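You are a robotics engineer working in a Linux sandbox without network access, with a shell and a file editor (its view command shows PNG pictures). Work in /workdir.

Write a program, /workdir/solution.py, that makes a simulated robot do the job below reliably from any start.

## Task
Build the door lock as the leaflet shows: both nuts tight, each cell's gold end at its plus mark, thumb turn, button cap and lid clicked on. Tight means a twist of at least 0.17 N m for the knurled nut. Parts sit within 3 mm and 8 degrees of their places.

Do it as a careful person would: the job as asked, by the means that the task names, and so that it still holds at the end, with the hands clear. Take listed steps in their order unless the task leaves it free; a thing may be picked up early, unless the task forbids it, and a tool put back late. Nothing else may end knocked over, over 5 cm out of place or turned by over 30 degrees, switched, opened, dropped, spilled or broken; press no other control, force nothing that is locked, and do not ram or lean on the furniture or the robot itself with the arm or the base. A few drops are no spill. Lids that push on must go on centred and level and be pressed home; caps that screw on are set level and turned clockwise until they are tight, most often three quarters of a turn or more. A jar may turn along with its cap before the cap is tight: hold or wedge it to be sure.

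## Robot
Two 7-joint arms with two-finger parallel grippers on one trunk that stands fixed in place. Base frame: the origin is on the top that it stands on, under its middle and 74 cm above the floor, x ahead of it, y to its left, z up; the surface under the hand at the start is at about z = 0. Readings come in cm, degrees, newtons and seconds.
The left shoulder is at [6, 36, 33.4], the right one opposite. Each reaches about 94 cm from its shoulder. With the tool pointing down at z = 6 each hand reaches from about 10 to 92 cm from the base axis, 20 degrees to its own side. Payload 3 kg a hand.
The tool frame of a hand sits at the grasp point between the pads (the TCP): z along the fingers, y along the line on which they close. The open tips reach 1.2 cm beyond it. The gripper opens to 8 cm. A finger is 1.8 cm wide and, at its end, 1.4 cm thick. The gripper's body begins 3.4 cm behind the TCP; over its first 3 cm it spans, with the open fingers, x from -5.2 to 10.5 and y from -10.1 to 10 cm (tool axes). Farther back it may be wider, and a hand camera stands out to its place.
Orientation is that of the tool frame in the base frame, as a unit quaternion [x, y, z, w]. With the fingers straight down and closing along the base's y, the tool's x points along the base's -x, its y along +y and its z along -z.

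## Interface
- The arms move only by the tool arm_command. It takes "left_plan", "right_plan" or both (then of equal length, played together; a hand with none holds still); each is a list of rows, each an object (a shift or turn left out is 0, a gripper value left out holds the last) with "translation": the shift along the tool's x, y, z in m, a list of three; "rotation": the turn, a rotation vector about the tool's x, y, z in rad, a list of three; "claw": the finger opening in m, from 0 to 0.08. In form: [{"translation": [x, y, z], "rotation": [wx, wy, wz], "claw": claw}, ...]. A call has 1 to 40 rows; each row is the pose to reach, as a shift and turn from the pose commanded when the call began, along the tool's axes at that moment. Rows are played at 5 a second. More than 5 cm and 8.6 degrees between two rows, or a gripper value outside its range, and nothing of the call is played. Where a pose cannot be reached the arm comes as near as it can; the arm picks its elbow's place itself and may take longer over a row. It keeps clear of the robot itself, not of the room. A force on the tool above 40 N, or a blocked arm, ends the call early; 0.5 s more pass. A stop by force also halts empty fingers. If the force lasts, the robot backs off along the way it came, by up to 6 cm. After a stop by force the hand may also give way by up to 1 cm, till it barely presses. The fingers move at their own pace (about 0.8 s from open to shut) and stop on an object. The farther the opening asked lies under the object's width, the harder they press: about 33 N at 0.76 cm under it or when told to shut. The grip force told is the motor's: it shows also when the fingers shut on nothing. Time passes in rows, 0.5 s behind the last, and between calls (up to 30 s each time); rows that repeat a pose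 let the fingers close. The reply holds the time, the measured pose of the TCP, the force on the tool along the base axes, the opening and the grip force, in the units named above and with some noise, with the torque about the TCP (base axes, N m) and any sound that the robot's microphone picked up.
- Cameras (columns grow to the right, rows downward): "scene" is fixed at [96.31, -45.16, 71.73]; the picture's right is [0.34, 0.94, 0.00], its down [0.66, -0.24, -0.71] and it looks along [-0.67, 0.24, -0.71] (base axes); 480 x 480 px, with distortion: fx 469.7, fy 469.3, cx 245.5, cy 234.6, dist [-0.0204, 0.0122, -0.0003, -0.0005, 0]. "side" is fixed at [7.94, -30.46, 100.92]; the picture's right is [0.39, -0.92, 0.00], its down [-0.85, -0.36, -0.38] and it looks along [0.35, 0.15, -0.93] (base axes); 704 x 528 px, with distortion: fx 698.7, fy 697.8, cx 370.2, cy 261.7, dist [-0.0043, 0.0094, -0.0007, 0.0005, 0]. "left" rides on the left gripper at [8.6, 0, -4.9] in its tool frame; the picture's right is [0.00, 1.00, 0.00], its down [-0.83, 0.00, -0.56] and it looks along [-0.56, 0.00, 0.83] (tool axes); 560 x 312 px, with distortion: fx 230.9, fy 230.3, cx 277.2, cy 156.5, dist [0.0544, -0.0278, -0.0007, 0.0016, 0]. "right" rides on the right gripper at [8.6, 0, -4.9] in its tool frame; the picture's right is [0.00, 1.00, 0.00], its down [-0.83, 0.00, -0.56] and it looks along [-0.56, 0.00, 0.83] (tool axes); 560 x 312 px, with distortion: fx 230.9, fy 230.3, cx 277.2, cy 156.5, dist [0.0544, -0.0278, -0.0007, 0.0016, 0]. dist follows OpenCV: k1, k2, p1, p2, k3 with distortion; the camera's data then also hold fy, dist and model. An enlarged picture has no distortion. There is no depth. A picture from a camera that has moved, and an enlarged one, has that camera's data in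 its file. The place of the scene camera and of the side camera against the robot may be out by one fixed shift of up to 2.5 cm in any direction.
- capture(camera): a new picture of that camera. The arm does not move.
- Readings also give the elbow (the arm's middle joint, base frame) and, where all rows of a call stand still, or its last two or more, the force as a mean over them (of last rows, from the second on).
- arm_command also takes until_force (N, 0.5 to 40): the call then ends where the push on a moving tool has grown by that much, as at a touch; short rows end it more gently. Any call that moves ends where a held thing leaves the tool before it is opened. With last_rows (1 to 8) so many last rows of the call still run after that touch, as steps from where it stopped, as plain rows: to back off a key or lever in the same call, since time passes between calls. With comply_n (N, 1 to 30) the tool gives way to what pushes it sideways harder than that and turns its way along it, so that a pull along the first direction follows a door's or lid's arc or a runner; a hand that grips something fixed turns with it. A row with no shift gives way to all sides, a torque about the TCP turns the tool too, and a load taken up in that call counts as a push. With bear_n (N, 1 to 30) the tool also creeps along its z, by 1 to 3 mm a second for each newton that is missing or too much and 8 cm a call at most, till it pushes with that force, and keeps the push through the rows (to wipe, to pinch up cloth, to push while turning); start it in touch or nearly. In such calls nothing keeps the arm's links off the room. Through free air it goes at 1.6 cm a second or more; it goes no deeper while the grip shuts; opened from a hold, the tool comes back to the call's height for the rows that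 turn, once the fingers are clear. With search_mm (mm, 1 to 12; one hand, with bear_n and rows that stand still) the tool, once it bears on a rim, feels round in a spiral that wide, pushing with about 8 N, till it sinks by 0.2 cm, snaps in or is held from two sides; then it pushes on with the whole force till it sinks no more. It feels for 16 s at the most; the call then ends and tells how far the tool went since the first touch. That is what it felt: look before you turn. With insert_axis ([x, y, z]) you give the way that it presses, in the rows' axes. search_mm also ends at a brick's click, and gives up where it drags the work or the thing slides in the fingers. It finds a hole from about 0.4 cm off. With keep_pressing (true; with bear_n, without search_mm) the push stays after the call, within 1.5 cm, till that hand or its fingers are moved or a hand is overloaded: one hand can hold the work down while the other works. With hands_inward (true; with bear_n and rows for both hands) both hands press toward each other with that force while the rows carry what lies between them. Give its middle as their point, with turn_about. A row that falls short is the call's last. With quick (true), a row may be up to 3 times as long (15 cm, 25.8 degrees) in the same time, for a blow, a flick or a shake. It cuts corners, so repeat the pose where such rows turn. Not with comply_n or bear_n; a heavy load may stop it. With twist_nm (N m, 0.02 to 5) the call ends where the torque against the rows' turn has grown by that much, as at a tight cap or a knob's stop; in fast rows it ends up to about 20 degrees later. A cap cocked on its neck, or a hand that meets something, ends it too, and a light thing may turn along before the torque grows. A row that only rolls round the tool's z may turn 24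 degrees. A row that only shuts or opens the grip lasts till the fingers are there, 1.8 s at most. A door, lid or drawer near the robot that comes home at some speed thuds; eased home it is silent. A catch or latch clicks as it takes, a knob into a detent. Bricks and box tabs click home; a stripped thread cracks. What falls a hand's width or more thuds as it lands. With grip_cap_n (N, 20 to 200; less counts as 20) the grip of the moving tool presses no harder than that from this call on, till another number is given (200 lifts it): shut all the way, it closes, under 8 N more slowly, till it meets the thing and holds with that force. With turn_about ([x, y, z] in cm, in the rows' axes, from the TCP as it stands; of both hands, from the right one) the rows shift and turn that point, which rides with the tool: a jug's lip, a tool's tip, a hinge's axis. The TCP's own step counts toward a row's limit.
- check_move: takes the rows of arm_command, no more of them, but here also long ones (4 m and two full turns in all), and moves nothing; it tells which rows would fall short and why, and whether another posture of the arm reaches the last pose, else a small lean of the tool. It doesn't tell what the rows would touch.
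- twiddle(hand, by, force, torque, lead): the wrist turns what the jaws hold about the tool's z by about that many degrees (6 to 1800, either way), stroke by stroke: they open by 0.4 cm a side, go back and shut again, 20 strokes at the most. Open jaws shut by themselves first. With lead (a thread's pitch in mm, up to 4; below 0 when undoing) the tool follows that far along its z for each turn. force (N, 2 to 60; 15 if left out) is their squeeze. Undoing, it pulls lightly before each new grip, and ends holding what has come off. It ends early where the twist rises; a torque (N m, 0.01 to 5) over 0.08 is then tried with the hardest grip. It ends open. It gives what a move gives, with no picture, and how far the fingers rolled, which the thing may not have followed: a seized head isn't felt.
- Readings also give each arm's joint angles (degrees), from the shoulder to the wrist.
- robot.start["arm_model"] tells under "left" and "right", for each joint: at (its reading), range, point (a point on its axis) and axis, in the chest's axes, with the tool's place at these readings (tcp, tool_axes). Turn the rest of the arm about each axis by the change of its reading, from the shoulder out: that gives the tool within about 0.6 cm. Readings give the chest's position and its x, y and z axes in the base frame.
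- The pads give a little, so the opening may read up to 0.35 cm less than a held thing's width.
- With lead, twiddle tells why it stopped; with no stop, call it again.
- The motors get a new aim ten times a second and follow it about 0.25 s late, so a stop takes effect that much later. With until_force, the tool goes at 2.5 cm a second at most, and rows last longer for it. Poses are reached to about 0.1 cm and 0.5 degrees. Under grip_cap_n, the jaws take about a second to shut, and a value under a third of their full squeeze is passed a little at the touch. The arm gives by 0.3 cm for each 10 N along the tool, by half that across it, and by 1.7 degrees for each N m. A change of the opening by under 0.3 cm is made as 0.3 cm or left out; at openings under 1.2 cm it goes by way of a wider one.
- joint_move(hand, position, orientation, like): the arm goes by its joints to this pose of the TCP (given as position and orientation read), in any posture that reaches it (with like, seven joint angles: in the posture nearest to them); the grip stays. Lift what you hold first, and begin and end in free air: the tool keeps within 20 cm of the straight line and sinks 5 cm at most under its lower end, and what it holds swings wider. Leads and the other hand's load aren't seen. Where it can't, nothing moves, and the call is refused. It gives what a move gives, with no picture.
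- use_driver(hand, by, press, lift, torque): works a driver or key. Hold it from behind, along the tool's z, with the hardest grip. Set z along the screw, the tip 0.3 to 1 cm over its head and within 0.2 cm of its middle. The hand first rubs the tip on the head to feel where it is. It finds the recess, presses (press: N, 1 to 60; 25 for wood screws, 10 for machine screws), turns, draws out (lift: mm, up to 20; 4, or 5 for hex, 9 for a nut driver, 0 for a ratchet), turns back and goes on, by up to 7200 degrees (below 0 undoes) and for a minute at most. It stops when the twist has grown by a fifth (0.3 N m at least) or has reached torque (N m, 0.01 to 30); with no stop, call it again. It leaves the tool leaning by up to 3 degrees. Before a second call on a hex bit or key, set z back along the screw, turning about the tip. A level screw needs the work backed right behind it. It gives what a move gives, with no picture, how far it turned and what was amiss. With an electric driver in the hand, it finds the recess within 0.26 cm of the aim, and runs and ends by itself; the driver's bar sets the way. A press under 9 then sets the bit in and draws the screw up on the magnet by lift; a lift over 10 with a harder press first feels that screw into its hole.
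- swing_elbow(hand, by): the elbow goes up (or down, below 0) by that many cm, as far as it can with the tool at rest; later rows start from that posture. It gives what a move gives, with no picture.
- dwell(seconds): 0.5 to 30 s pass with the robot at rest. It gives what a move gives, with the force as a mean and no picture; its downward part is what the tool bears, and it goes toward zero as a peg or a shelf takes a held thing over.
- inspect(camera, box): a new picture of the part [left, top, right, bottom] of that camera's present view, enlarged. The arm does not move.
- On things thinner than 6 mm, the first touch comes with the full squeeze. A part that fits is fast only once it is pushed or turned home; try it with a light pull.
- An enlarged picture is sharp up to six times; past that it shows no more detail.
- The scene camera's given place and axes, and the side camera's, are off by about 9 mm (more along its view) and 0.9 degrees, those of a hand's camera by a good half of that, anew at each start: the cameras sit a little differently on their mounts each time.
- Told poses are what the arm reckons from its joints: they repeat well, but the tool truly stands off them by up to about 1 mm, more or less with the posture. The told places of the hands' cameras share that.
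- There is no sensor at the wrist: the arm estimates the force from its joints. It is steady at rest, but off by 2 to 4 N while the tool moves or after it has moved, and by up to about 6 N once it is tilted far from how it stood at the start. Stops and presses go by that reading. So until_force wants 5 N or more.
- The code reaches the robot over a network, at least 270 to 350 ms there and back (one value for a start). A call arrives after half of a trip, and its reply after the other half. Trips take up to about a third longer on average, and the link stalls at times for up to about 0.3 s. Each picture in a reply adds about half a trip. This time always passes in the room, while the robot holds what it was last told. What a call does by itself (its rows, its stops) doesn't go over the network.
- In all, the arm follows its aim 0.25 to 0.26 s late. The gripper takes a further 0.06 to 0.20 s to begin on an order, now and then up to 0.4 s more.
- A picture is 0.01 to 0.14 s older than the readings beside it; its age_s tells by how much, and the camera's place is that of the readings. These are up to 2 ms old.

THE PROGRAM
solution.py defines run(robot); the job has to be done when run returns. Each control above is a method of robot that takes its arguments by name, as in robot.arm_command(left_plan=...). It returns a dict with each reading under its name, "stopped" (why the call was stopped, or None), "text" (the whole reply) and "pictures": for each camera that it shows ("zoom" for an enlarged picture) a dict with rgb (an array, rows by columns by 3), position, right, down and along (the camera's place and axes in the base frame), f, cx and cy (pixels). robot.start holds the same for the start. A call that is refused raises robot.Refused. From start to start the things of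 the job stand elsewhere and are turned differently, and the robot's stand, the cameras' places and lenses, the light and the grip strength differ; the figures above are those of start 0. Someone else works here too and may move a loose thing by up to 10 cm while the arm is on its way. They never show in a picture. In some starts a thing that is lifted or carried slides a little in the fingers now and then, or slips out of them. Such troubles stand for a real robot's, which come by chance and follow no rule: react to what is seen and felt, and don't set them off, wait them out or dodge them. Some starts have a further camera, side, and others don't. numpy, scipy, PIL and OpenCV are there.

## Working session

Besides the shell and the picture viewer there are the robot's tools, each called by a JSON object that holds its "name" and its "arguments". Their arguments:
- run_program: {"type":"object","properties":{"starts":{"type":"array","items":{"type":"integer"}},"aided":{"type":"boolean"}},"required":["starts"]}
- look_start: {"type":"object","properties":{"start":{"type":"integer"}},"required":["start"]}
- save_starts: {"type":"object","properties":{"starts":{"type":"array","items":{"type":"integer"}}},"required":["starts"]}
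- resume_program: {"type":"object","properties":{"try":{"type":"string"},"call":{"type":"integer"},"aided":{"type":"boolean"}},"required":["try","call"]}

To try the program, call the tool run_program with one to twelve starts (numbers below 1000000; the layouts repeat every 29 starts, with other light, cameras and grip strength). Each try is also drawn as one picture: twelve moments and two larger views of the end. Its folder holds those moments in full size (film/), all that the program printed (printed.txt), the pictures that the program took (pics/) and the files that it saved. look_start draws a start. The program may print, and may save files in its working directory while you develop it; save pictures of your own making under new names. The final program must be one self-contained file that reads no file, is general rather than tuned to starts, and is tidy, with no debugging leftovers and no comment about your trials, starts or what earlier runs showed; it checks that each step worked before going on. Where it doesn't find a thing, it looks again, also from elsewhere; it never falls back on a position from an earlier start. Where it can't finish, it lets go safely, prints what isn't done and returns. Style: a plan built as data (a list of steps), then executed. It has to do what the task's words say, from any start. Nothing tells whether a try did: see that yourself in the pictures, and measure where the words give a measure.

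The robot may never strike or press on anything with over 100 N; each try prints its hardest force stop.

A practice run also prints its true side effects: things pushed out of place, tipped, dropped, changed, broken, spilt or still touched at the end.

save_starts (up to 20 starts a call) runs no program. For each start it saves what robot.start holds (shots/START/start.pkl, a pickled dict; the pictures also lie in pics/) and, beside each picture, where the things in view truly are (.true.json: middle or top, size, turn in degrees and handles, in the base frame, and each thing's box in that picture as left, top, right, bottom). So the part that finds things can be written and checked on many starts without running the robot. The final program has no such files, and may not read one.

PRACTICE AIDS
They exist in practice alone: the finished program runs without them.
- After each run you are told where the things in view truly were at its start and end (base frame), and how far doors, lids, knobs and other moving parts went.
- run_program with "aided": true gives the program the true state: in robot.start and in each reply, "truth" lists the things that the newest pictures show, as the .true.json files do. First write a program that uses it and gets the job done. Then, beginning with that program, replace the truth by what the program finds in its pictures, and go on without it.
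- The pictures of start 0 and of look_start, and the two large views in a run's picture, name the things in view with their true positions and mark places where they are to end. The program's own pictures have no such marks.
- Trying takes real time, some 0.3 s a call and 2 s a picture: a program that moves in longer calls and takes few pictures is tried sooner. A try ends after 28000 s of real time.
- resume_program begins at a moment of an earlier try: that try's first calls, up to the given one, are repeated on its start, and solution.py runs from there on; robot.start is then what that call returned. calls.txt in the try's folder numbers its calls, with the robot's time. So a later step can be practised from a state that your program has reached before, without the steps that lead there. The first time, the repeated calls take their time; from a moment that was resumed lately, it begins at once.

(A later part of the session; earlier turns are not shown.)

{"name": "run_program", "arguments": {"starts": [0,1,2,3,5,16], "aided": true}}

```text
start 0: the program ran to its end; ended at 1640 s after 566 calls; force stops 8, the hardest at 105 N; side effects: none; picture: runs/015_start0/film.png
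truly, at the start (base frame, cm): dead bolt middle [28.7, -31.3, 0.7], turned -139.0 degrees; round buzzer middle [45.9, -28.9, 0.7], turned -72.0 degrees; worm motor middle [10.7, 4.1, 0.9], turned -37.0 degrees; large gear middle [14.5, -2.9, 0.8], turned -180.0 degrees; small gear middle [14.2, 10.2, 0.8], turned 46.0 degrees; circuit board middle [12.3, -10.2, 0.8], turned -30.0 degrees; lock cover middle [49.5, -51.3, 2.3], turned -156.0 degrees; teal cell middle [32.4, 13.5, 0.7], turned -160.0 degrees; teal cell middle [38.0, 8.2, 0.7], turned -147.0 degrees; teal cell middle [45.6, 0.3, 0.7], turned 60.0 degrees; teal cell middle [36.4, -1.3, 1.2], turned -53.0 degrees; knurled nut middle [51.1, -37.2, 0.7], turned 109.0 degrees; knurled nut middle [65.9, -31.8, 0.7], turned 31.0 degrees; thumb turn middle [49.8, -24.8, 1.1], turned 134.0 degrees; red button cap middle [52.4, -29.4, 0.6], turned 50.0 degrees; battery lid middle [43.4, -10.4, 1.6], turned -41.0 degrees
truly, at the end (base frame, cm): dead bolt middle [35.8, -24.2, 2.3], turned -45.0 degrees; round buzzer middle [39.2, -18.2, 2.3], turned -73.0 degrees; worm motor middle [35.1, -15.7, 2.5], turned -44.0 degrees; large gear middle [35.1, -18.7, 3.0], turned -77.0 degrees; small gear middle [37.5, -20.3, 3.0], turned 149.0 degrees; circuit board middle [30.0, -19.6, 3.0], turned -45.0 degrees; lock cover middle [34.5, -19.5, 3.9], turned -45.0 degrees; teal cell middle [28.8, -14.0, 2.3], turned 135.0 degrees; teal cell middle [27.5, -12.6, 2.3], turned -46.0 degrees; teal cell middle [26.2, -11.4, 2.3], turned 135.0 degrees; teal cell middle [25.0, -10.1, 2.3], turned -45.0 degrees; knurled nut middle [40.7, -20.2, 5.7], turned 81.0 degrees; knurled nut middle [31.2, -15.6, 5.7], turned -31.0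 degrees; thumb turn middle [35.0, -18.7, 7.3], turned -45.0 degrees; red button cap middle [29.5, -19.5, 5.6], turned -74.0 degrees; battery lid middle [26.9, -12.0, 3.2], turned 135.0 degrees
Trouble with the bolt: the left hand did not get where it was sent.
Trouble with the nut: it is not under the hand.
Trouble with the nut: it is not where it was.
Trouble with the nut: the right hand did not get where it was sent.
Trouble with the button cap: joint_move was refused: it found no way there; nothing moved.
The lock is built.

start 1: the program ran to its end; ended at 3107 s after 1530 calls; force stops 1, the hardest at 40 N; side effects: none; picture: runs/015_start1/film.png
truly, at the start (base frame, cm): dead bolt middle [31.1, -42.2, 0.7], turned -89.0 degrees; round buzzer middle [39.6, -33.0, 0.7], turned 2.0 degrees; worm motor middle [27.3, 12.5, 0.9], turned 42.0 degrees; large gear middle [20.4, 3.7, 0.8], turned 124.0 degrees; small gear middle [39.6, -9.5, 0.8], turned 177.0 degrees; circuit board middle [38.7, 2.7, 0.8], turned 80.0 degrees; lock cover middle [54.1, -60.4, 2.3], turned 11.0 degrees; teal cell middle [28.4, -3.9, 0.7], turned 77.0 degrees; teal cell middle [37.2, -4.5, 0.7], turned -136.0 degrees; teal cell middle [51.6, -13.3, 0.7], turned 99.0 degrees; teal cell middle [44.5, -17.8, 1.2], turned -90.0 degrees; knurled nut middle [33.0, -50.2, 0.7], turned 138.0 degrees; knurled nut middle [26.9, -62.4, 0.7], turned 78.0 degrees; thumb turn middle [40.0, -55.2, 1.1], turned -4.0 degrees; red button cap middle [43.9, -36.3, 0.6], turned 168.0 degrees; battery lid middle [47.0, -28.1, 1.6], turned -129.0 degrees
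truly, at the end (base frame, cm): dead bolt middle [28.1, -32.4, 2.3], turned -90.0 degrees; round buzzer middle [34.7, -30.6, 2.3], turned -42.0 degrees; worm motor middle [33.7, -25.9, 2.5], turned -90.0 degrees; large gear middle [31.5, -28.0, 3.0], turned 157.0 degrees; small gear middle [32.2, -30.9, 3.0], turned -100.0 degrees; circuit board middle [27.3, -25.1, 3.0], turned -90.0 degrees; lock cover middle [30.6, -28.2, 3.9], turned -90.0 degrees; teal cell middle [30.6, -16.6, 2.3], turned 90.0 degrees; teal cell middle [30.6, -18.4, 2.3], turned -90.0 degrees; teal cell middle [30.5, -20.3, 2.3], turned 90.0 degrees; teal cell middle [30.6, -14.8, 2.3], turned -90.0 degrees; knurled nut middle [31.0, -23.1, 5.7], turned 155.0 degrees; knurled nut middle [43.7, -3.0, 1.0], turned -76.0 degrees; thumb turn middle [40.0, -55.2, 1.1], turned -4.0 degrees; red button cap middle [43.9, -36.3, 0.6], turned 168.0 degrees; battery lid middle [47.0, -28.1, 1.6], turned -129.0 degrees
Trouble with the small gear: the left hand did not get where it was sent.
Trouble with the nut: joint_move was refused: it found no way there; nothing moved.
Trouble with the nut: the left hand did not get where it was sent.
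Trouble with the nut: joint_move was refused: it found no way there; nothing moved.
Trouble with the nut: joint_move was refused: it found no way there; nothing moved.
Trouble with the nut: it is not to be found.
Trouble with the nut: it is not where it was.
Trouble with the nut: it is not where it was.
Trouble with the nut: it is not where it was.
Trouble with the nut: it is not where it was.
Trouble with the nut: it is not where it was.
Trouble with the nut: it is not where it was.
Trouble with the nut: it is not where it was.
Trouble with the nut: it is not to be found.
Trouble with the nut: it is not where it was.
Stopped: the nut could not be fitted.
Not done: nut, button cap, thumb turn, lid

start 2: the program ran to its end; ended at 470 s after 289 calls; force stops 1, the hardest at 41 N; side effects: none; picture: runs/015_start2/film.png
truly, at the start (base frame, cm): dead bolt middle [21.8, -61.5, 0.7], turned -125.0 degrees; round buzzer middle [18.7, -31.4, 0.7], turned 175.0 degrees; worm motor middle [30.6, -2.1, 0.9], turned 19.0 degrees; large gear middle [59.3, 3.3, 0.8], turned -114.0 degrees; small gear middle [26.0, 11.9, 0.8], turned -86.0 degrees; circuit board middle [15.5, -11.0, 0.8], turned 27.0 degrees; lock cover middle [44.9, -53.8, 2.3], turned -138.0 degrees; teal cell middle [41.8, -7.0, 0.7], turned -175.0 degrees; teal cell middle [42.8, 3.1, 0.7], turned 175.0 degrees; teal cell middle [44.5, -14.0, 1.2], turned -90.0 degrees; teal cell middle [50.5, -11.1, 0.7], turned 17.0 degrees; knurled nut middle [25.0, -45.7, 0.7], turned 124.0 degrees; knurled nut middle [32.0, -54.8, 0.7], turned 45.0 degrees; thumb turn middle [30.9, -39.7, 1.1], turned -89.0 degrees; red button cap middle [37.6, -38.7, 0.6], turned 97.0 degrees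; battery lid middle [45.9, -39.2, 1.6], turned -162.0 degrees
truly, at the end (base frame, cm): dead bolt middle [21.8, -61.5, 0.7], turned -125.0 degrees; round buzzer middle [18.7, -31.4, 0.7], turned 175.0 degrees; worm motor middle [30.6, -2.1, 0.9], turned 19.0 degrees; large gear middle [59.3, 3.3, 0.8], turned -114.0 degrees; small gear middle [26.0, 11.9, 0.8], turned -86.0 degrees; circuit board middle [15.5, -11.0, 0.8], turned 27.0 degrees; lock cover middle [44.9, -53.8, 2.3], turned -138.0 degrees; teal cell middle [30.5, -20.2, 2.3], turned 90.0 degrees; teal cell middle [30.6, -15.0, 2.7], turned -90.0 degrees; teal cell middle [30.6, -16.7, 2.3], turned 90.0 degrees; teal cell middle [30.6, -18.4, 2.3], turned -90.0 degrees; knurled nut middle [25.0, -45.7, 0.7], turned 124.0 degrees; knurled nut middle [32.0, -54.8, 0.7], turned 45.0 degrees; thumb turn middle [30.9, -39.7, 1.1], turned -89.0 degrees; red button cap middle [37.6, -38.7, 0.6], turned 97.0 degrees; battery lid middle [45.9, -39.2, 1.6], turned -162.0 degrees
Trouble with the buzzer: the fingers did not get it right.
Trouble with the buzzer: the left hand did not get where it was sent.
Trouble with the buzzer: the fingers did not get it right.
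Trouble with the buzzer: the left hand did not get where it was sent.
Trouble with the buzzer: the fingers did not get it right.
Trouble with the buzzer: the left hand did not get where it was sent.
Trouble with the buzzer: the fingers did not get it right.
Trouble with the buzzer: the left hand did not get where it was sent.
Trouble with the buzzer: the fingers did not get it right.
Trouble with the buzzer: the left hand did not get where it was sent.
Stopped: the buzzer could not be fitted.
Not done: buzzer, bolt, board, motor, large gear, small gear, cover, nut, nut, button cap, thumb turn, lid

start 3: the program ran to its end; ended at 1287 s after 528 calls; force stops 1, the hardest at 40 N; side effects: none; picture: runs/015_start3/film.png
truly, at the start (base frame, cm): dead bolt middle [30.8, -29.8, 0.7], turned -49.0 degrees; round buzzer middle [50.1, -40.6, 0.7], turned -43.0 degrees; worm motor middle [33.1, 8.4, 0.9], turned 131.0 degrees; large gear middle [18.9, 19.6, 0.8], turned 84.0 degrees; small gear middle [36.2, -8.4, 0.8], turned -33.0 degrees; circuit board middle [12.3, -23.3, 0.8], turned 77.0 degrees; lock cover middle [65.8, -31.5, 2.3], turned -5.0 degrees; teal cell middle [20.3, -1.2, 0.7], turned 82.0 degrees; teal cell middle [15.0, -5.9, 0.7], turned 78.0 degrees; teal cell middle [41.0, 4.9, 0.7], turned -176.0 degrees; teal cell middle [37.0, -2.3, 1.2], turned -45.0 degrees; knurled nut middle [48.2, -18.7, 0.7], turned -37.0 degrees; knurled nut middle [50.5, -34.1, 0.7], turned -94.0 degrees; thumb turn middle [58.1, -15.0, 1.1], turned 91.0 degrees; red button cap middle [45.8, -27.5, 0.6], turned -56.0 degrees; battery lid middle [43.8, -6.1, 1.6], turned -48.0 degrees
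truly, at the end (base frame, cm): dead bolt middle [35.7, -24.2, 2.3], turned -46.0 degrees; worm motor middle [35.1, -15.7, 2.5], turned -44.0 degrees; large gear middle [35.0, -18.8, 3.0], turned 138.0 degrees; small gear middle [37.5, -20.3, 3.0], turned 126.0 degrees; circuit board middle [30.0, -19.6, 3.0], turned -45.0 degrees; lock cover middle [34.5, -19.5, 3.9], turned -45.0 degrees; teal cell middle [26.2, -11.5, 2.3], turned 135.0 degrees; teal cell middle [28.8, -13.8, 2.3], turned 135.0 degrees; teal cell middle [27.5, -12.5, 2.3], turned -45.0 degrees; teal cell middle [24.9, -10.2, 2.3], turned -45.0 degrees; knurled nut middle [31.2, -15.6, 5.7], turned 113.0 degrees; knurled nut middle [40.7, -20.2, 5.7], turned 161.0 degrees; thumb turn middle [58.1, -15.0, 1.1], turned 91.0 degrees; red button cap middle [29.5, -19.5, 5.6], turned 143.0 degrees; battery lid middle [43.8, -6.1, 1.6], turned -48.0 degrees
Trouble with the nut: the right hand did not get where it was sent.
Trouble with the button cap: the left hand did not get where it was sent.
Trouble with the button cap: it is not to be found.
Trouble with the button cap: it is not to be found.
Trouble with the button cap: it is not to be found.
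Trouble with the button cap: it is not to be found.
Trouble with the button cap: it is not to be found.
Trouble with the button cap: it is not to be found.
Trouble with the button cap: it is not to be found.
Trouble with the button cap: it is not to be found.
Trouble with the button cap: it is not to be found.
Stopped: the button cap could not be fitted.
Not done: button cap, thumb turn, lid

start 5: the program ran to its end; ended at 551 s after 367 calls; force stops 3, the hardest at 64 N; side effects: none; picture: runs/015_start5/film.png
truly, at the start (base frame, cm): dead bolt middle [25.7, -27.6, 0.7], turned -170.0 degrees; round buzzer middle [35.3, -35.4, 0.7], turned -143.0 degrees; worm motor middle [16.1, -20.1, 0.9], turned -51.0 degrees; large gear middle [18.9, 9.1, 0.8], turned -148.0 degrees; small gear middle [22.7, 0.6, 0.8], turned -98.0 degrees; circuit board middle [25.8, -6.7, 0.8], turned -124.0 degrees; lock cover middle [68.0, -29.0, 2.3], turned 51.0 degrees; teal cell middle [25.0, 15.4, 0.7], turned -158.0 degrees; teal cell middle [36.3, 7.7, 0.7], turned -103.0 degrees; teal cell middle [34.6, -2.6, 1.2], turned -57.0 degrees; teal cell middle [41.9, 2.2, 0.7], turned 179.0 degrees; knurled nut middle [56.1, -33.4, 0.7], turned 43.0 degrees; knurled nut middle [47.8, -34.3, 0.7], turned -7.0 degrees; thumb turn middle [62.5, -18.1, 1.1], turned 46.0 degrees; red button cap middle [51.7, -25.8, 0.6], turned 157.0 degrees; battery lid middle [50.4, -13.2, 1.6], turned -94.0 degrees
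truly, at the end (base frame, cm): dead bolt middle [39.3, -27.8, 2.3], turned -45.0 degrees; round buzzer middle [42.7, -21.8, 2.3], turned -10.0 degrees; worm motor middle [16.1, -20.1, 0.9], turned -51.0 degrees; large gear middle [18.9, 9.1, 0.8], turned -148.0 degrees; small gear middle [22.7, 0.6, 0.8], turned -98.0 degrees; circuit board middle [33.5, -23.2, 3.0], turned -45.0 degrees; lock cover middle [68.0, -29.0, 2.3], turned 51.0 degrees; teal cell middle [32.4, -17.3, 2.3], turned -45.0 degrees; teal cell middle [29.7, -15.0, 2.3], turned 135.0 degrees; teal cell middle [28.5, -13.7, 2.3], turned -45.0 degrees; teal cell middle [31.1, -16.2, 2.3], turned -45.0 degrees; knurled nut middle [56.1, -33.4, 0.7], turned 43.0 degrees; knurled nut middle [47.8, -34.3, 0.7], turned -7.0 degrees; thumb turn middle [62.5, -18.1, 1.1], turned 46.0 degrees; red button cap middle [51.7, -25.8, 0.6], turned 157.0 degrees; battery lid middle [50.4, -13.2, 1.6], turned -94.0 degrees
Trouble with the cell: it is not under the hand.
Trouble with the cell: it is not where it was.
Trouble with the motor: the fingers did not get it right.
Trouble with the motor: the left hand did not get where it was sent.
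Trouble with the motor: the fingers did not get it right.
Trouble with the motor: the left hand did not get where it was sent.
Trouble with the motor: the fingers did not get it right.
Trouble with the motor: the left hand did not get where it was sent.
Trouble with the motor: the fingers did not get it right.
Trouble with the motor: the left hand did not get where it was sent.
Trouble with the motor: the fingers did not get it right.
Trouble with the motor: the left hand did not get where it was sent.
Stopped: the motor could not be fitted.
Not done: motor, large gear, small gear, cover, nut, nut, button cap, thumb turn, lid

start 16: the program ran to its end; ended at 373 s after 221 calls; force stops 1, the hardest at 40 N; side effects: none; picture: runs/015_start16/film.png
truly, at the start (base frame, cm): dead bolt middle [22.6, 16.9, 0.7], turned 93.0 degrees; round buzzer middle [44.2, 15.8, 0.7], turned -15.0 degrees; worm motor middle [40.3, 51.1, 0.9], turned -20.0 degrees; large gear middle [65.4, 33.0, 0.8], turned -76.0 degrees; small gear middle [54.9, 35.7, 0.8], turned -67.0 degrees; circuit board middle [67.2, 48.2, 0.8], turned -146.0 degrees; lock cover middle [15.9, -6.6, 2.3], turned 40.0 degrees; teal cell middle [68.4, 24.6, 0.7], turned 173.0 degrees; teal cell middle [61.6, 17.7, 0.7], turned 13.0 degrees; teal cell middle [57.2, 15.7, 0.7], turned 37.0 degrees; teal cell middle [51.7, 20.4, 1.2], turned -126.0 degrees; knurled nut middle [23.8, 7.6, 0.7], turned -59.0 degrees; knurled nut middle [32.5, 5.9, 0.7], turned -121.0 degrees; thumb turn middle [40.6, -3.6, 1.1], turned 59.0 degrees; red button cap middle [44.0, 2.5, 0.6], turned 13.0 degrees; battery lid middle [50.8, 9.3, 1.6], turned -42.0 degrees
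truly, at the end (base frame, cm): dead bolt middle [22.6, 16.9, 0.7], turned 93.0 degrees; round buzzer middle [44.2, 15.8, 0.7], turned -15.0 degrees; worm motor middle [40.3, 51.1, 0.9], turned -20.0 degrees; large gear middle [65.4, 33.0, 0.8], turned -76.0 degrees; small gear middle [54.9, 35.7, 0.8], turned -67.0 degrees; circuit board middle [67.2, 48.2, 0.8], turned -146.0 degrees; lock cover middle [15.9, -6.6, 2.3], turned 40.0 degrees; teal cell middle [46.5, 31.6, 2.3], turned -136.0 degrees; teal cell middle [43.9, 29.1, 2.3], turned -135.0 degrees; teal cell middle [45.2, 30.4, 2.3], turned -135.0 degrees; teal cell middle [51.7, 20.4, 1.2], turned -126.0 degrees; knurled nut middle [23.8, 7.6, 0.7], turned -59.0 degrees; knurled nut middle [32.5, 5.9, 0.7], turned -121.0 degrees; thumb turn middle [40.6, -3.6, 1.1], turned 59.0 degrees; red button cap middle [44.0, 2.5, 0.6], turned 13.0 degrees; battery lid middle [50.8, 9.3, 1.6], turned -42.0 degrees
Trouble with the cell: it is not under the hand.
Trouble with the cell: it is not where it was.
Trouble with the cell: the hand met something.
Trouble with the cell: the hand met something.
Trouble with the cell: the right hand did not get where it was sent.
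Trouble with the cell: no hand can take it.
Trouble with the cell: no hand can take it.
Trouble with the cell: no hand can take it.
Trouble with the cell: no hand can take it.
Trouble with the cell: no hand can take it.
Trouble with the cell: no hand can take it.
Trouble with the cell: no hand can take it.
Trouble with the cell: no hand can take it.
Stopped: the cell could not be fitted.
Not done: cell, cell, buzzer, bolt, board, motor, large gear, small gear, cover, nut, nut, button cap, thumb turn, lid
```

```bash
cd /workdir && cut -c1-220 runs/015_start0/trace.txt | grep -v -E "examine|  hit" | head -230
```

```text
0: base [0.37, 0.39, 0.75, 0.93]
4: locate base [([-0.9, -1.2, 0.5], 0.71, 0.83)]
4: locate leaflet [([2.1, 0.4, 2.6], 0.67, 0.72), ([2.1, 0.4, 2.6], 0.65, 0.66), ([0.9, 14.3, -1.9], 0.3, 0.45)]
4: leaflet [2.09 26.39 0.00 0.00 0.00 2.60]
7: locate base [([0.2, -0.1, -0.5], 0.85, 0.89)]
10: calibrated left [-0.31 0.15 0.12 -0.26 0.62 0.27] [31.26 -16.37 0.00] -45.09 -0.12 0.67 0.90 [0.75 -0.75 0.75 -0.75]
29: locate base [([0.1, -0.1, -0.1], 0.81, 0.88)]
32: calibrated right [-0.29 -0.35 0.19 -0.40 0.02 0.52] [31.31 -16.41 0.00] -44.93 -0.07 0.65 0.90 [0.75 -0.75 0.75 -0.75]
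39: station right [15.00 0.00 0.70] 44.10
52: station right [-21.00 -0.00 0.70] 55.00
59: station right [42.00 -9.00 0.70] 63.50
64: station right [-36.00 24.00 0.70] 72.10
67: == cell direct left 13.68 5.00 0.00 72.10
78: near [-0.02 0.00 -0.03 0.00 0.00 0.01] 0.99 TRUE [-0.02 0.13 -0.01] 0 tilt 7
80: grip [0.04 -0.02 -0.03 -0.05 0.15 -0.03] 4.90 5.00 [33.50]
84: in hand [0.06 -0.02 0.00 0.01 0.00 -0.04] 0.98 [0.05 -0.00 0.05 0.67 -4.85 0.77] 0.99 4.90
85: host [0.01 -0.03 -0.08 0.00 -0.00 -0.13] 0.65
86: over seat [0.05 0.02 0.00 -0.03 -0.11 -0.18] [-1.50 2.00 -0.10]
87: down True [-0.03 0.06 0.24] [-3.30 3.80 -1.10]
91: touch [0.05 -0.09 0.54] [-0.70 0.50 0.70]
92:    >> arm_command None stopped in row 4 (left hand): the force on the tool passed its limit at 64 N (the readings are from after the stop); the commanded pose is now the measured one
92: pressed [-0.04 0.01 0.13] [-0.30 2.30 -0.80] 0
94: seated [0.06 0.04 -0.15 0.06 -0.02 1.92] 0.69 0.97 0.51 TRUE [-0.06 0.04 0.00] 0 tilt 12
94: == cell direct left 16.39 5.00 0.00 123.40
101: near [-0.12 0.04 0.01 0.00 -0.00 -0.23] 0.89 TRUE [-0.08 -0.12 -0.00] -1 tilt 0
103: grip [-0.06 0.02 -0.05 -0.10 -0.06 0.06] 4.90 5.00 [32.30]
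108: in hand [-0.04 -0.00 0.12 -0.00 0.00 -0.20] 0.98 [-0.02 -0.00 0.12 -0.30 -1.55 -0.56] 0.98 4.90
109: host [0.09 -0.01 -0.06 0.00 0.00 -0.09] 0.73
110: over seat [-0.06 -0.01 -0.02 -0.11 0.04 -0.20] [0.20 0.70 0.00]
111: down False [0.02 -0.01 0.11] [-1.40 1.80 2.60]
115: touch [0.05 -0.01 0.45] [-1.50 0.20 -0.30]
116: pressed [0.02 -0.08 0.05] [-5.10 9.60 29.50] 0
118: seated [0.02 0.09 -0.13 1.10 0.07 0.72] 0.98 0.98 0.48 TRUE [0.02 0.07 0.00] 0 tilt 11
118: == cell direct left 19.48 5.00 0.00 169.40
126: near [0.09 -0.04 0.04 0.00 -0.00 -0.01] 0.90 TRUE [-0.13 -0.08 0.02] -1 tilt 0
128: grip [-0.00 0.01 -0.05 -0.08 -0.14 0.06] 4.90 5.00 [32.80]
133: in hand [0.10 0.02 0.14 0.01 -0.00 -1.22] 0.96 [0.08 0.02 0.15 0.02 0.52 -1.25] 0.95 4.90
134: host [0.08 -0.03 -0.10 -0.00 0.01 -0.10] 0.76
135: over seat [-0.00 -0.03 -0.04 0.01 -0.00 -0.20] [-0.10 -0.80 -0.60]
136: down True [0.05 0.00 0.23] [0.20 -0.70 0.10]
140: touch [-0.07 -0.01 0.66] [-2.00 1.90 0.00]
141:    >> arm_command None stopped in row 4 (left hand): the force on the tool passed its limit at 40 N (the readings are from after the stop); the commanded pose is now the measured one
141: pressed [0.04 -0.18 0.09] [1.00 0.00 0.50] 0
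143: seated [-0.07 0.02 -0.13 0.56 -0.06 -1.19] 0.96 0.93 0.48 TRUE [-0.01 0.00 0.00] 1 tilt 11
143: == cell direct left 19.60 5.00 0.00 218.10
151: near [0.08 -0.02 -0.00 0.00 -0.00 0.24] 0.97 TRUE [-0.10 -0.04 -0.01] -0 tilt 0
153: grip [-0.03 0.07 -0.02 -0.02 0.11 -0.25] 4.90 5.00 [32.90]
157: in hand [0.07 0.01 0.02 -0.01 0.00 0.13] 0.99 [-0.07 0.01 0.04 -0.86 6.30 -1.12] 0.87 4.90
158: host [-0.04 -0.04 -0.04 0.01 -0.00 -0.11] 0.72
159: over seat [0.03 0.05 0.01 -0.12 0.04 0.01] [-1.40 -0.80 -0.30]
160: down True [0.02 0.05 0.20] [-0.30 0.00 1.00]
164: touch [0.04 -0.05 0.33] [-1.10 0.80 -0.40]
165: pressed [-0.01 -0.11 0.05] [-7.50 11.60 29.90] 0
167: seated [-0.18 0.15 -0.07 2.58 -0.26 0.25] 0.59 1.00 0.49 TRUE [-0.03 0.13 0.00] 0 tilt 14
167: == buzzer direct left 8.24 1.40 0.00 262.90
174: near [-0.07 -0.01 -0.05 -0.00 0.00 0.48] 1.00 TRUE [-0.14 0.04 -0.11] -2 tilt 0
176: grip [-0.01 0.05 0.00 -0.23 0.11 -0.14] 1.24 1.40 [32.80]
180: in hand [-0.06 0.01 0.07 -0.00 -0.00 0.01] 0.82 [-0.14 -0.09 -0.01 -0.16 53.18 0.17] 0.69 1.24
181: host [-0.01 -0.05 -0.08 0.01 0.01 -0.12] 0.89
182: over seat [0.04 -0.01 -0.01 -0.12 -0.11 -0.04] [-1.80 1.40 0.10]
183: down False [-0.00 0.03 -0.02] [-0.30 0.50 -1.20]
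186: seated [0.02 0.03 -0.07 0.23 0.99 -0.08] 0.92 1.00 1.00 TRUE [-0.07 -0.01 -0.05] -2 tilt 0
186: == bolt direct left 13.98 2.00 0.00 295.20
194: near [0.03 -0.06 -0.07 -0.00 0.01 -0.18] 0.86 TRUE [0.06 0.05 -0.12] -1 tilt 0
196: grip [0.03 -0.03 0.00 -0.11 -0.04 -0.22] 1.96 2.00 [32.50]
197:    >> arm_command None stopped in row 4 (left hand): the held thing left the tool; the commanded pose is now the measured one
197:    !! trouble: the left hand did not get where it was sent
197: DROPPED bolt [29.15 -30.87 11.05] [([28.3, -30.8, 0.0], 0)]
200: station left [15.00 -12.00 0.70] 323.40
202: == bolt direct left 21.96 2.00 0.00 323.40
208: near [0.01 0.01 -0.05 -0.00 0.01 -0.40] 0.85 TRUE [0.02 0.10 -0.10] 0 tilt 0
210: grip [0.00 -0.00 0.03 0.01 0.25 -0.13] 1.96 2.00 [32.50]
214: in hand [0.05 -0.01 -0.06 0.01 -0.03 0.01] 0.94 [0.03 -0.00 -0.05 0.22 -0.23 0.02] 0.93 1.96
215: host [0.01 -0.09 -0.05 0.01 0.00 -0.13] 0.85
216: over seat [0.03 -0.02 -0.05 -0.10 0.01 -0.03] [-0.90 0.20 -1.30]
217: down True [0.01 -0.02 0.64] [-2.60 -0.20 -1.30]
218:    >> arm_command None stopped in row 3 (left hand): it sank and bears again, or is held from two sides; the commanded pose is now the measured one
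218: searched [0.06 0.11 0.04] [-2.30 -1.10 1.50]
219: in hand [-0.09 0.01 0.05 0.00 0.03 0.18] 0.89 [-0.04 0.01 0.01 0.13 0.37 0.19] 0.87 1.96
222: seated [0.33 0.03 -0.43 -0.63 -1.27 -0.63] 0.93 0.83 0.44 TRUE [-0.14 0.06 -0.05] 0 tilt 0
222: == board direct left 7.57 1.40 0.00 362.00
230: near [0.02 -0.02 -0.05 -0.00 0.01 0.03] 0.97 TRUE [0.10 -0.05 -0.05] -0 tilt 0
232: grip [0.00 -0.04 0.02 0.08 -0.14 0.19] 1.31 1.40 [33.10]
237: in hand [-0.04 0.01 0.04 -0.01 0.01 -0.10] 0.96 [-0.04 0.01 0.04 -0.23 0.26 -0.20] 0.96 1.31
238: host [0.11 0.01 -0.10 0.01 0.01 -0.21] 0.66
239: over seat [-0.03 -0.00 -0.00 0.08 0.22 0.15] [-1.20 -1.20 0.70]
240: down False [-0.01 0.01 0.00] [-3.30 0.80 1.70]
243: seated [0.04 0.06 0.09 0.50 -0.06 -0.32] 0.91 0.96 0.48 TRUE [-0.04 -0.01 0.00] 0 tilt 0
243: == motor relay right 19.94 5.00 45.00 397.60
256: near [0.00 -0.00 0.01 0.00 -0.00 0.05] 0.89 TRUE [-0.05 -0.02 -0.03] -0 tilt 0
258: grip [0.05 0.05 -0.08 0.19 -0.22 0.02] 4.95 5.00 [33.20]
263: in hand [-0.10 0.04 0.23 -0.02 0.01 1.16] 0.78 [-0.01 0.00 0.22 -1.96 -5.11 1.50] 0.78 4.95
265: set down [0.02 -0.02 -0.05] [1.60 0.60 -0.10]
267: == motor direct left 7.34 1.80 0.00 457.60
277: near [-0.03 0.02 -0.03 -0.00 -0.00 -0.40] 0.87 TRUE [0.13 0.01 -0.08] -1 tilt 0
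279: grip [0.01 -0.02 -0.01 -0.12 -0.23 -0.28] 1.70 1.80 [33.00]
283: in hand [-0.10 -0.01 0.07 0.00 0.00 0.48] 0.87 [-0.11 -0.01 0.08 -0.36 0.25 0.52] 0.87 1.70
284: host [-0.05 -0.00 -0.10 0.02 0.00 -0.09] 0.83
285: over seat [-0.07 0.02 -0.04 -0.11 0.04 -0.13] [-0.30 0.50 0.80]
286: down False [-0.02 -0.01 0.00] [-1.00 1.40 2.40]
289: seated [0.18 -0.03 -0.42 0.32 0.59 0.40] 0.81 1.00 0.64 TRUE [-0.01 0.07 -0.05] -1 tilt 0
289: == large gear direct left 9.38 1.70 0.00 496.80
296: near [-0.06 -0.02 -0.06 -0.00 0.00 0.10] 0.78 TRUE [0.04 -0.05 -0.06] 3 tilt 0
298: grip [-0.01 0.01 -0.01 -0.10 0.05 -0.13] 1.45 1.70 [33.30]
302: in hand [-0.06 -0.00 0.02 0.00 -0.00 -0.14] 0.84 [-0.05 -0.00 0.02 0.20 -0.10 -0.80] 0.84 1.45
303: host [0.04 0.07 -0.09 -0.00 0.00 -0.09] 0.63
304: over seat [-0.01 0.03 0.03 -0.04 0.10 -0.19] [-0.90 2.10 -3.00]
305: down False [0.03 -0.01 0.01] [-1.30 1.00 1.90]
308: seated [-0.03 0.03 -0.02 -0.23 -0.16 0.24] 0.62 0.40 0.40 TRUE [-0.11 0.03 0.00] 2 tilt 0
308: == small gear direct right 10.88 1.30 0.00 537.20
320: near [-0.07 0.02 -0.04 0.00 0.00 0.35] 0.92 TRUE [0.05 0.12 -0.04] 1 tilt 0
322: grip [-0.04 -0.01 -0.03 -0.00 0.16 0.02] 1.22 1.30 [32.70]
327: in hand [-0.01 -0.00 0.04 0.00 -0.00 0.00] 0.90 [-0.02 -0.00 0.05 0.13 -0.15 0.10] 0.90 1.22
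328: host [0.07 0.00 -0.02 0.01 0.00 -0.07] 0.70
329: over seat [-0.07 0.00 0.01 0.10 0.12 -0.28] [1.50 -1.60 -0.60]
330: down True [0.04 0.01 1.55] [-0.60 -0.80 -0.90]
331:    >> arm_command None stopped in row 3 (right hand): it sank and bears again, or is held from two sides; the commanded pose is now the measured one
331: searched [-0.02 -0.03 -0.06] [-0.20 0.90 -0.20]
332: in hand [-0.00 0.00 -0.01 0.00 0.00 -0.03] 0.88 [0.00 0.00 -0.02 0.15 0.21 0.02] 0.88 1.22
335: seated [-0.05 -0.02 -0.00 0.38 -0.41 0.30] 0.93 0.97 0.97 TRUE [0.04 0.07 0.00] 1 tilt 0
335: == cover direct right 6.65 4.20 0.00 591.80
342: near [0.04 0.01 -0.02 0.00 0.02 -0.08] 0.92 TRUE [-0.02 0.00 -0.08] 0 tilt 0
344: grip [0.01 -0.00 0.01 0.01 0.26 -0.06] 3.56 4.20 [33.10]
348: in hand [0.00 -0.01 0.02 -0.04 -0.10 0.02] 0.90 [0.01 -0.01 0.01 0.02 -0.37 0.07] 0.91 3.56
349: host [0.06 0.04 -0.04 -0.00 0.00 0.03] 0.92
351: over seat [0.03 0.03 0.01 0.18 0.03 0.18] [2.00 -1.00 -1.10]
352: down False [0.06 -0.00 -0.03] [0.80 -0.80 3.80]
355: seated [0.11 0.09 -0.01 0.17 0.21 0.23] 0.82 0.88 0.61 TRUE [-0.04 0.05 -0.05] 0 tilt 0
355: == nut direct right 9.06 2.40 0.00 630.00
362: near [0.00 0.00 0.00 0.00 0.00 0.00] 0.00 FALSE [-0.19 -8.56 0.01] 4 tilt 0
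362:    !! trouble: it is not under the hand
362: == nut direct right 9.06 2.40 0.00 644.10
368:    !! trouble: it is not where it was
368: == nut direct right 9.46 2.40 0.00 650.40
374: near [-0.12 -0.03 0.01 -0.00 -0.00 -0.62] 0.96 TRUE [-0.04 -0.01 0.02] 1 tilt 0
376: grip [-0.03 -0.01 0.01 0.11 0.03 0.01] 2.09 2.40 [33.00]
381: in hand [0.08 -0.00 -0.05 -0.00 0.02 0.03] 1.00 [0.10 -0.00 -0.06 -0.06 0.27 0.06] 1.00 2.09
382: host [0.01 0.08 0.01 0.00 0.01 0.20] 0.68
383: over seat [0.03 0.05 0.03 -0.03 -0.21 -0.23] [1.00 -1.30 -1.20]
384: down True [0.06 -0.05 0.30] [0.10 -0.50 1.00]
385:    >> arm_command None stopped in row 3 (right hand): the force on the tool passed its limit at 61 N (the readings are from after the stop); the commanded pose is now the measured one
385: searched [0.01 -0.02 -0.27] [-0.40 -2.20 1.50]
386: in hand [0.24 -0.00 -0.29 0.01 0.00 -0.03] 1.00 [0.24 -0.00 -0.29 0.26 -0.01 0.11] 0.99 2.09
388:    >> twiddle None the force on the tool passed its limit at 59 N (the readings are from after the stop); the commanded pose is now the measured one
388: twiddle [-0.08 -0.12 0.61] 41.00 1 [-1.50 -0.60 4.50] 1.93 0
390:    >> twiddle None the force on the tool passed its limit at 54 N (the readings are from after the stop); the commanded pose is now the measured one
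390: twiddle [-0.11 -0.11 0.59] 11.00 1 [1.20 -1.70 0.00] 1.93 0
392:    >> twiddle None the force on the tool passed its limit at 40 N (the readings are from after the stop); the commanded pose is now the measured one
392: twiddle [-0.11 -0.11 0.59] 0.00 0 [-0.10 -1.40 -1.80] 1.93 0
394:    >> twiddle None the force on the tool passed its limit at 47 N (the readings are from after the stop); the commanded pose is now the measured one
394: twiddle [-0.18 0.00 0.64] 109.00 2 [-1.40 -2.90 5.40] 1.93 0
396: twiddle [-0.12 -0.01 0.62] 720.00 5 [1.10 -0.80 -1.30] 3.13 0
398: twiddle [-0.06 0.07 -0.29] 720.00 5 [-0.90 -0.20 0.20] 3.15 0
400: twiddle [-0.15 0.01 -0.53] 487.00 8 [0.60 -0.20 -1.60] 3.20 0
402:    >> twiddle None the twist at the wrist rose to the torque asked for
402: twiddle [-0.13 0.00 -0.58] 89.00 3 [-0.10 0.20 -0.80] 3.38 1
404:    >> twiddle None the twist at the wrist rose to the torque asked for
404: twiddle [-0.05 -0.03 -0.60] 12.00 2 [1.90 -0.20 -1.40] 3.27 2
406: seated [-0.02 -0.02 -0.02 0.37 -0.00 -1.38] 0.90 1.00 1.00 TRUE [-0.03 0.03 0.00] 1 tilt 0
406: == nut direct right 5.15 2.40 0.00 916.70
416: near [-0.10 0.02 0.01 0.00 -0.00 0.62] 0.98 TRUE [-0.10 -0.09 0.02] -3 tilt 0
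418: grip [-0.04 -0.02 -0.02 0.05 0.25 -0.23] 2.02 2.40 [33.00]
419:    >> arm_command None stopped in row 5 (right hand): the held thing left the tool; the commanded pose is now the measured one
419:    !! trouble: the right hand did not get where it was sent
419: DROPPED nut [50.95 -37.30 11.55] [([48.2, -35.0, 0.0], 180), ([31.2, -15.6, 5.0], 0)]
422: station right [30.00 0.00 0.70] 947.10
424: == nut direct right 5.33 2.40 0.00 947.10
430: near [-0.16 -0.05 -0.11 -0.00 0.01 -2.93] 0.79 TRUE [-0.24 -0.07 -0.11] 2 tilt 180
432: grip [-0.00 -0.00 0.00 -0.00 -0.01 -0.01] 2.02 2.40 [32.80]
436: in hand [-0.09 -0.01 0.12 -0.00 0.01 0.08] 0.70 [0.08 -0.02 -0.01 0.41 -0.95 0.14] 0.76 2.02
437: host [-0.12 0.14 -0.06 -0.00 0.00 -0.03] 0.69
438: over seat [-0.04 -0.03 -0.03 -0.05 0.27 -0.22] [0.10 -0.40 -0.70]
439: down False [-0.02 0.03 0.12] [-0.80 -1.50 4.60]
441: twiddle [-0.04 -0.19 0.07] 720.00 5 [0.30 -0.80 -0.40] 3.22 0
443:    >> twiddle None the force on the tool passed its limit at 105 N (the readings are from after the stop); the commanded pose is now the measured one
443: twiddle [0.03 -0.07 -0.08] 90.00 2 [2.20 -1.30 3.20] 1.20 0
445: twiddle [-0.06 -0.20 -0.18] 720.00 5 [1.50 -0.20 -1.20] 2.00 0
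447: twiddle [-0.05 -0.19 -0.15] 720.00 5 [0.10 -0.80 -0.70] 2.09 0
449: twiddle [-0.02 -0.11 -0.72] 720.00 5 [0.90 -0.80 -1.40] 3.13 0
451: twiddle [0.01 -0.25 -0.74] 720.00 5 [2.20 -0.50 -1.40] 3.13 0
453: twiddle [-0.02 -0.15 -0.74] 720.00 5 [0.70 0.40 0.50] 3.13 0
455: twiddle [-0.02 -0.24 -0.67] 720.00 5 [0.60 0.60 -2.00] 3.13 0
457: twiddle [0.01 -0.21 -0.71] 720.00 5 [0.10 -0.50 -0.20] 3.13 0
459: twiddle [-0.04 -0.14 -0.75] 720.00 5 [2.10 0.40 -0.20] 3.13 0
460: NOT TIGHT
462: seated [0.02 -0.12 -0.14 -0.61 -0.16 -0.37] 0.86 0.98 0.97 TRUE [0.02 0.05 0.00] -6 tilt 180
462: == button cap direct right 15.95 1.90 0.00 1431.40
471: near [-0.04 -0.02 -0.03 0.00 0.00 1.49] 0.91 TRUE [0.07 -0.11 -0.03] -3 tilt 0
473: grip [-0.01 -0.05 0.01 -0.05 0.25 -0.02] 1.79 1.90 [33.40]
479:    !! trouble: joint_move was refused: it found no way there; nothing moved
478: REFUSED joint_move joint_move was refused: it found no way there; nothing moved [29.34 -19.53 16.00] [-81.53 92.93 97.38 168.54 -83.34 94.34 -153.00]
483: in hand [0.02 -0.00 0.01 0.01 -0.01 0.00] 0.99 [0.02 -0.00 0.01 0.12 -0.15 0.05] 0.99 1.79
485: set down [0.03 -0.00 -0.02] [-0.10 -0.70 0.10]
487: == button cap direct left 6.01 1.90 0.00 1484.60
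497: near [0.00 0.01 -0.03 0.00 0.00 1.04] 0.94 TRUE [-0.13 -0.09 -0.03] -1 tilt 0
499: grip [0.06 0.00 -0.05 0.00 0.00 0.20] 1.79 1.90 [32.80]
503: in hand [-0.06 0.00 0.08 -0.00 -0.00 -0.11] 0.99 [-0.06 0.00 0.08 -0.09 -0.01 -0.19] 0.99 1.79
504: host [0.05 0.08 -0.13 0.00 -0.02 -0.36] 0.91
505: over seat [0.01 0.01 -0.01 -0.05 -0.11 -0.02] [-1.00 2.00 -1.30]
506: down True [-0.01 0.01 0.20] [0.80 -0.10 0.40]
510: touch [0.01 -0.07 0.30] [-0.40 1.40 0.00]
511:    >> arm_command snap None
511: pressed [-0.02 -0.06 0.15] [-5.80 14.40 29.30] 0
513: seated [-0.01 -0.02 0.06 0.26 -0.26 -0.61] 0.98 1.00 1.00 TRUE [-0.16 -0.03 0.00] -1 tilt 0
513: == thumb turn direct left 3.96 0.90 0.00 1533.40
520: near [-0.01 0.06 -0.04 -0.00 0.00 -0.68] 0.99 TRUE [0.04 -0.04 -0.04] 0 tilt 0
522: grip [0.08 0.03 0.02 -0.04 -0.11 0.22] 0.83 0.90 [33.40]
526: in hand [-0.05 0.00 0.00 -0.00 0.01 0.09] 1.00 [-0.05 0.00 -0.01 0.02 0.50 0.21] 1.00 0.83
527: host [-0.04 0.04 -0.04 0.01 -0.00 -0.08] 0.80
528: over seat [0.04 -0.00 0.01 0.15 0.07 0.21] [0.70 1.90 -2.20]
529: down True [0.02 -0.01 0.38] [-0.60 0.40 -0.90]
530:    >> arm_command None stopped in row 3 (left hand): it sank and bears again, or is held from two sides; the commanded pose is now the measured one
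530: searched [-0.10 -0.01 0.04] [0.00 0.10 1.10]
531: in hand [-0.00 -0.00 -0.00 0.00 0.01 -0.10] 0.85 [0.00 0.00 -0.02 0.07 0.61 -0.16] 0.86 0.83
535: touch [0.03 -0.09 0.11] [0.80 1.80 4.10]
536:    >> arm_command snap None
536: pressed [0.04 -0.07 -0.01] [-6.50 14.70 29.10] 0
538: seated [-0.09 0.01 -0.13 -0.19 -0.33 -0.36] 1.00 0.59 0.64 TRUE [-0.01 0.03 0.00] 0 tilt 0
538: == lid direct left 10.39 1.20 0.00 1584.70
545: near [-0.08 0.01 -0.05 -0.00 0.00 0.07] 0.83 TRUE [0.01 -0.01 -0.06] 0 tilt 0
547: grip [-0.04 -0.03 -0.01 -0.17 0.19 -0.10] 1.10 1.20 [32.80]
551: in hand [0.13 -0.00 0.03 -0.01 -0.03 -0.16] 0.81 [0.17 0.01 0.01 0.28 -1.28 0.12] 0.92 1.10
552: host [-0.03 0.05 -0.04 0.00 -0.00 0.12] 0.73
554: over seat [-0.01 0.01 -0.02 -0.11 -0.13 -0.13] [-0.90 -0.80 -0.80]
555: down False [-0.07 -0.02 0.11] [-2.40 2.70 3.60]
559: touch [-0.01 -0.06 0.19] [-0.60 -0.50 -1.40]
560:    >> arm_command snap None
560: pressed [-0.04 -0.04 0.05] [-5.10 13.50 30.20] 0
562: seated [-0.07 0.03 -0.02 1.26 0.99 0.54] 0.81 0.74 0.75 TRUE [-0.05 0.04 0.00] 0 tilt 0
565: END cpu 31.04
```

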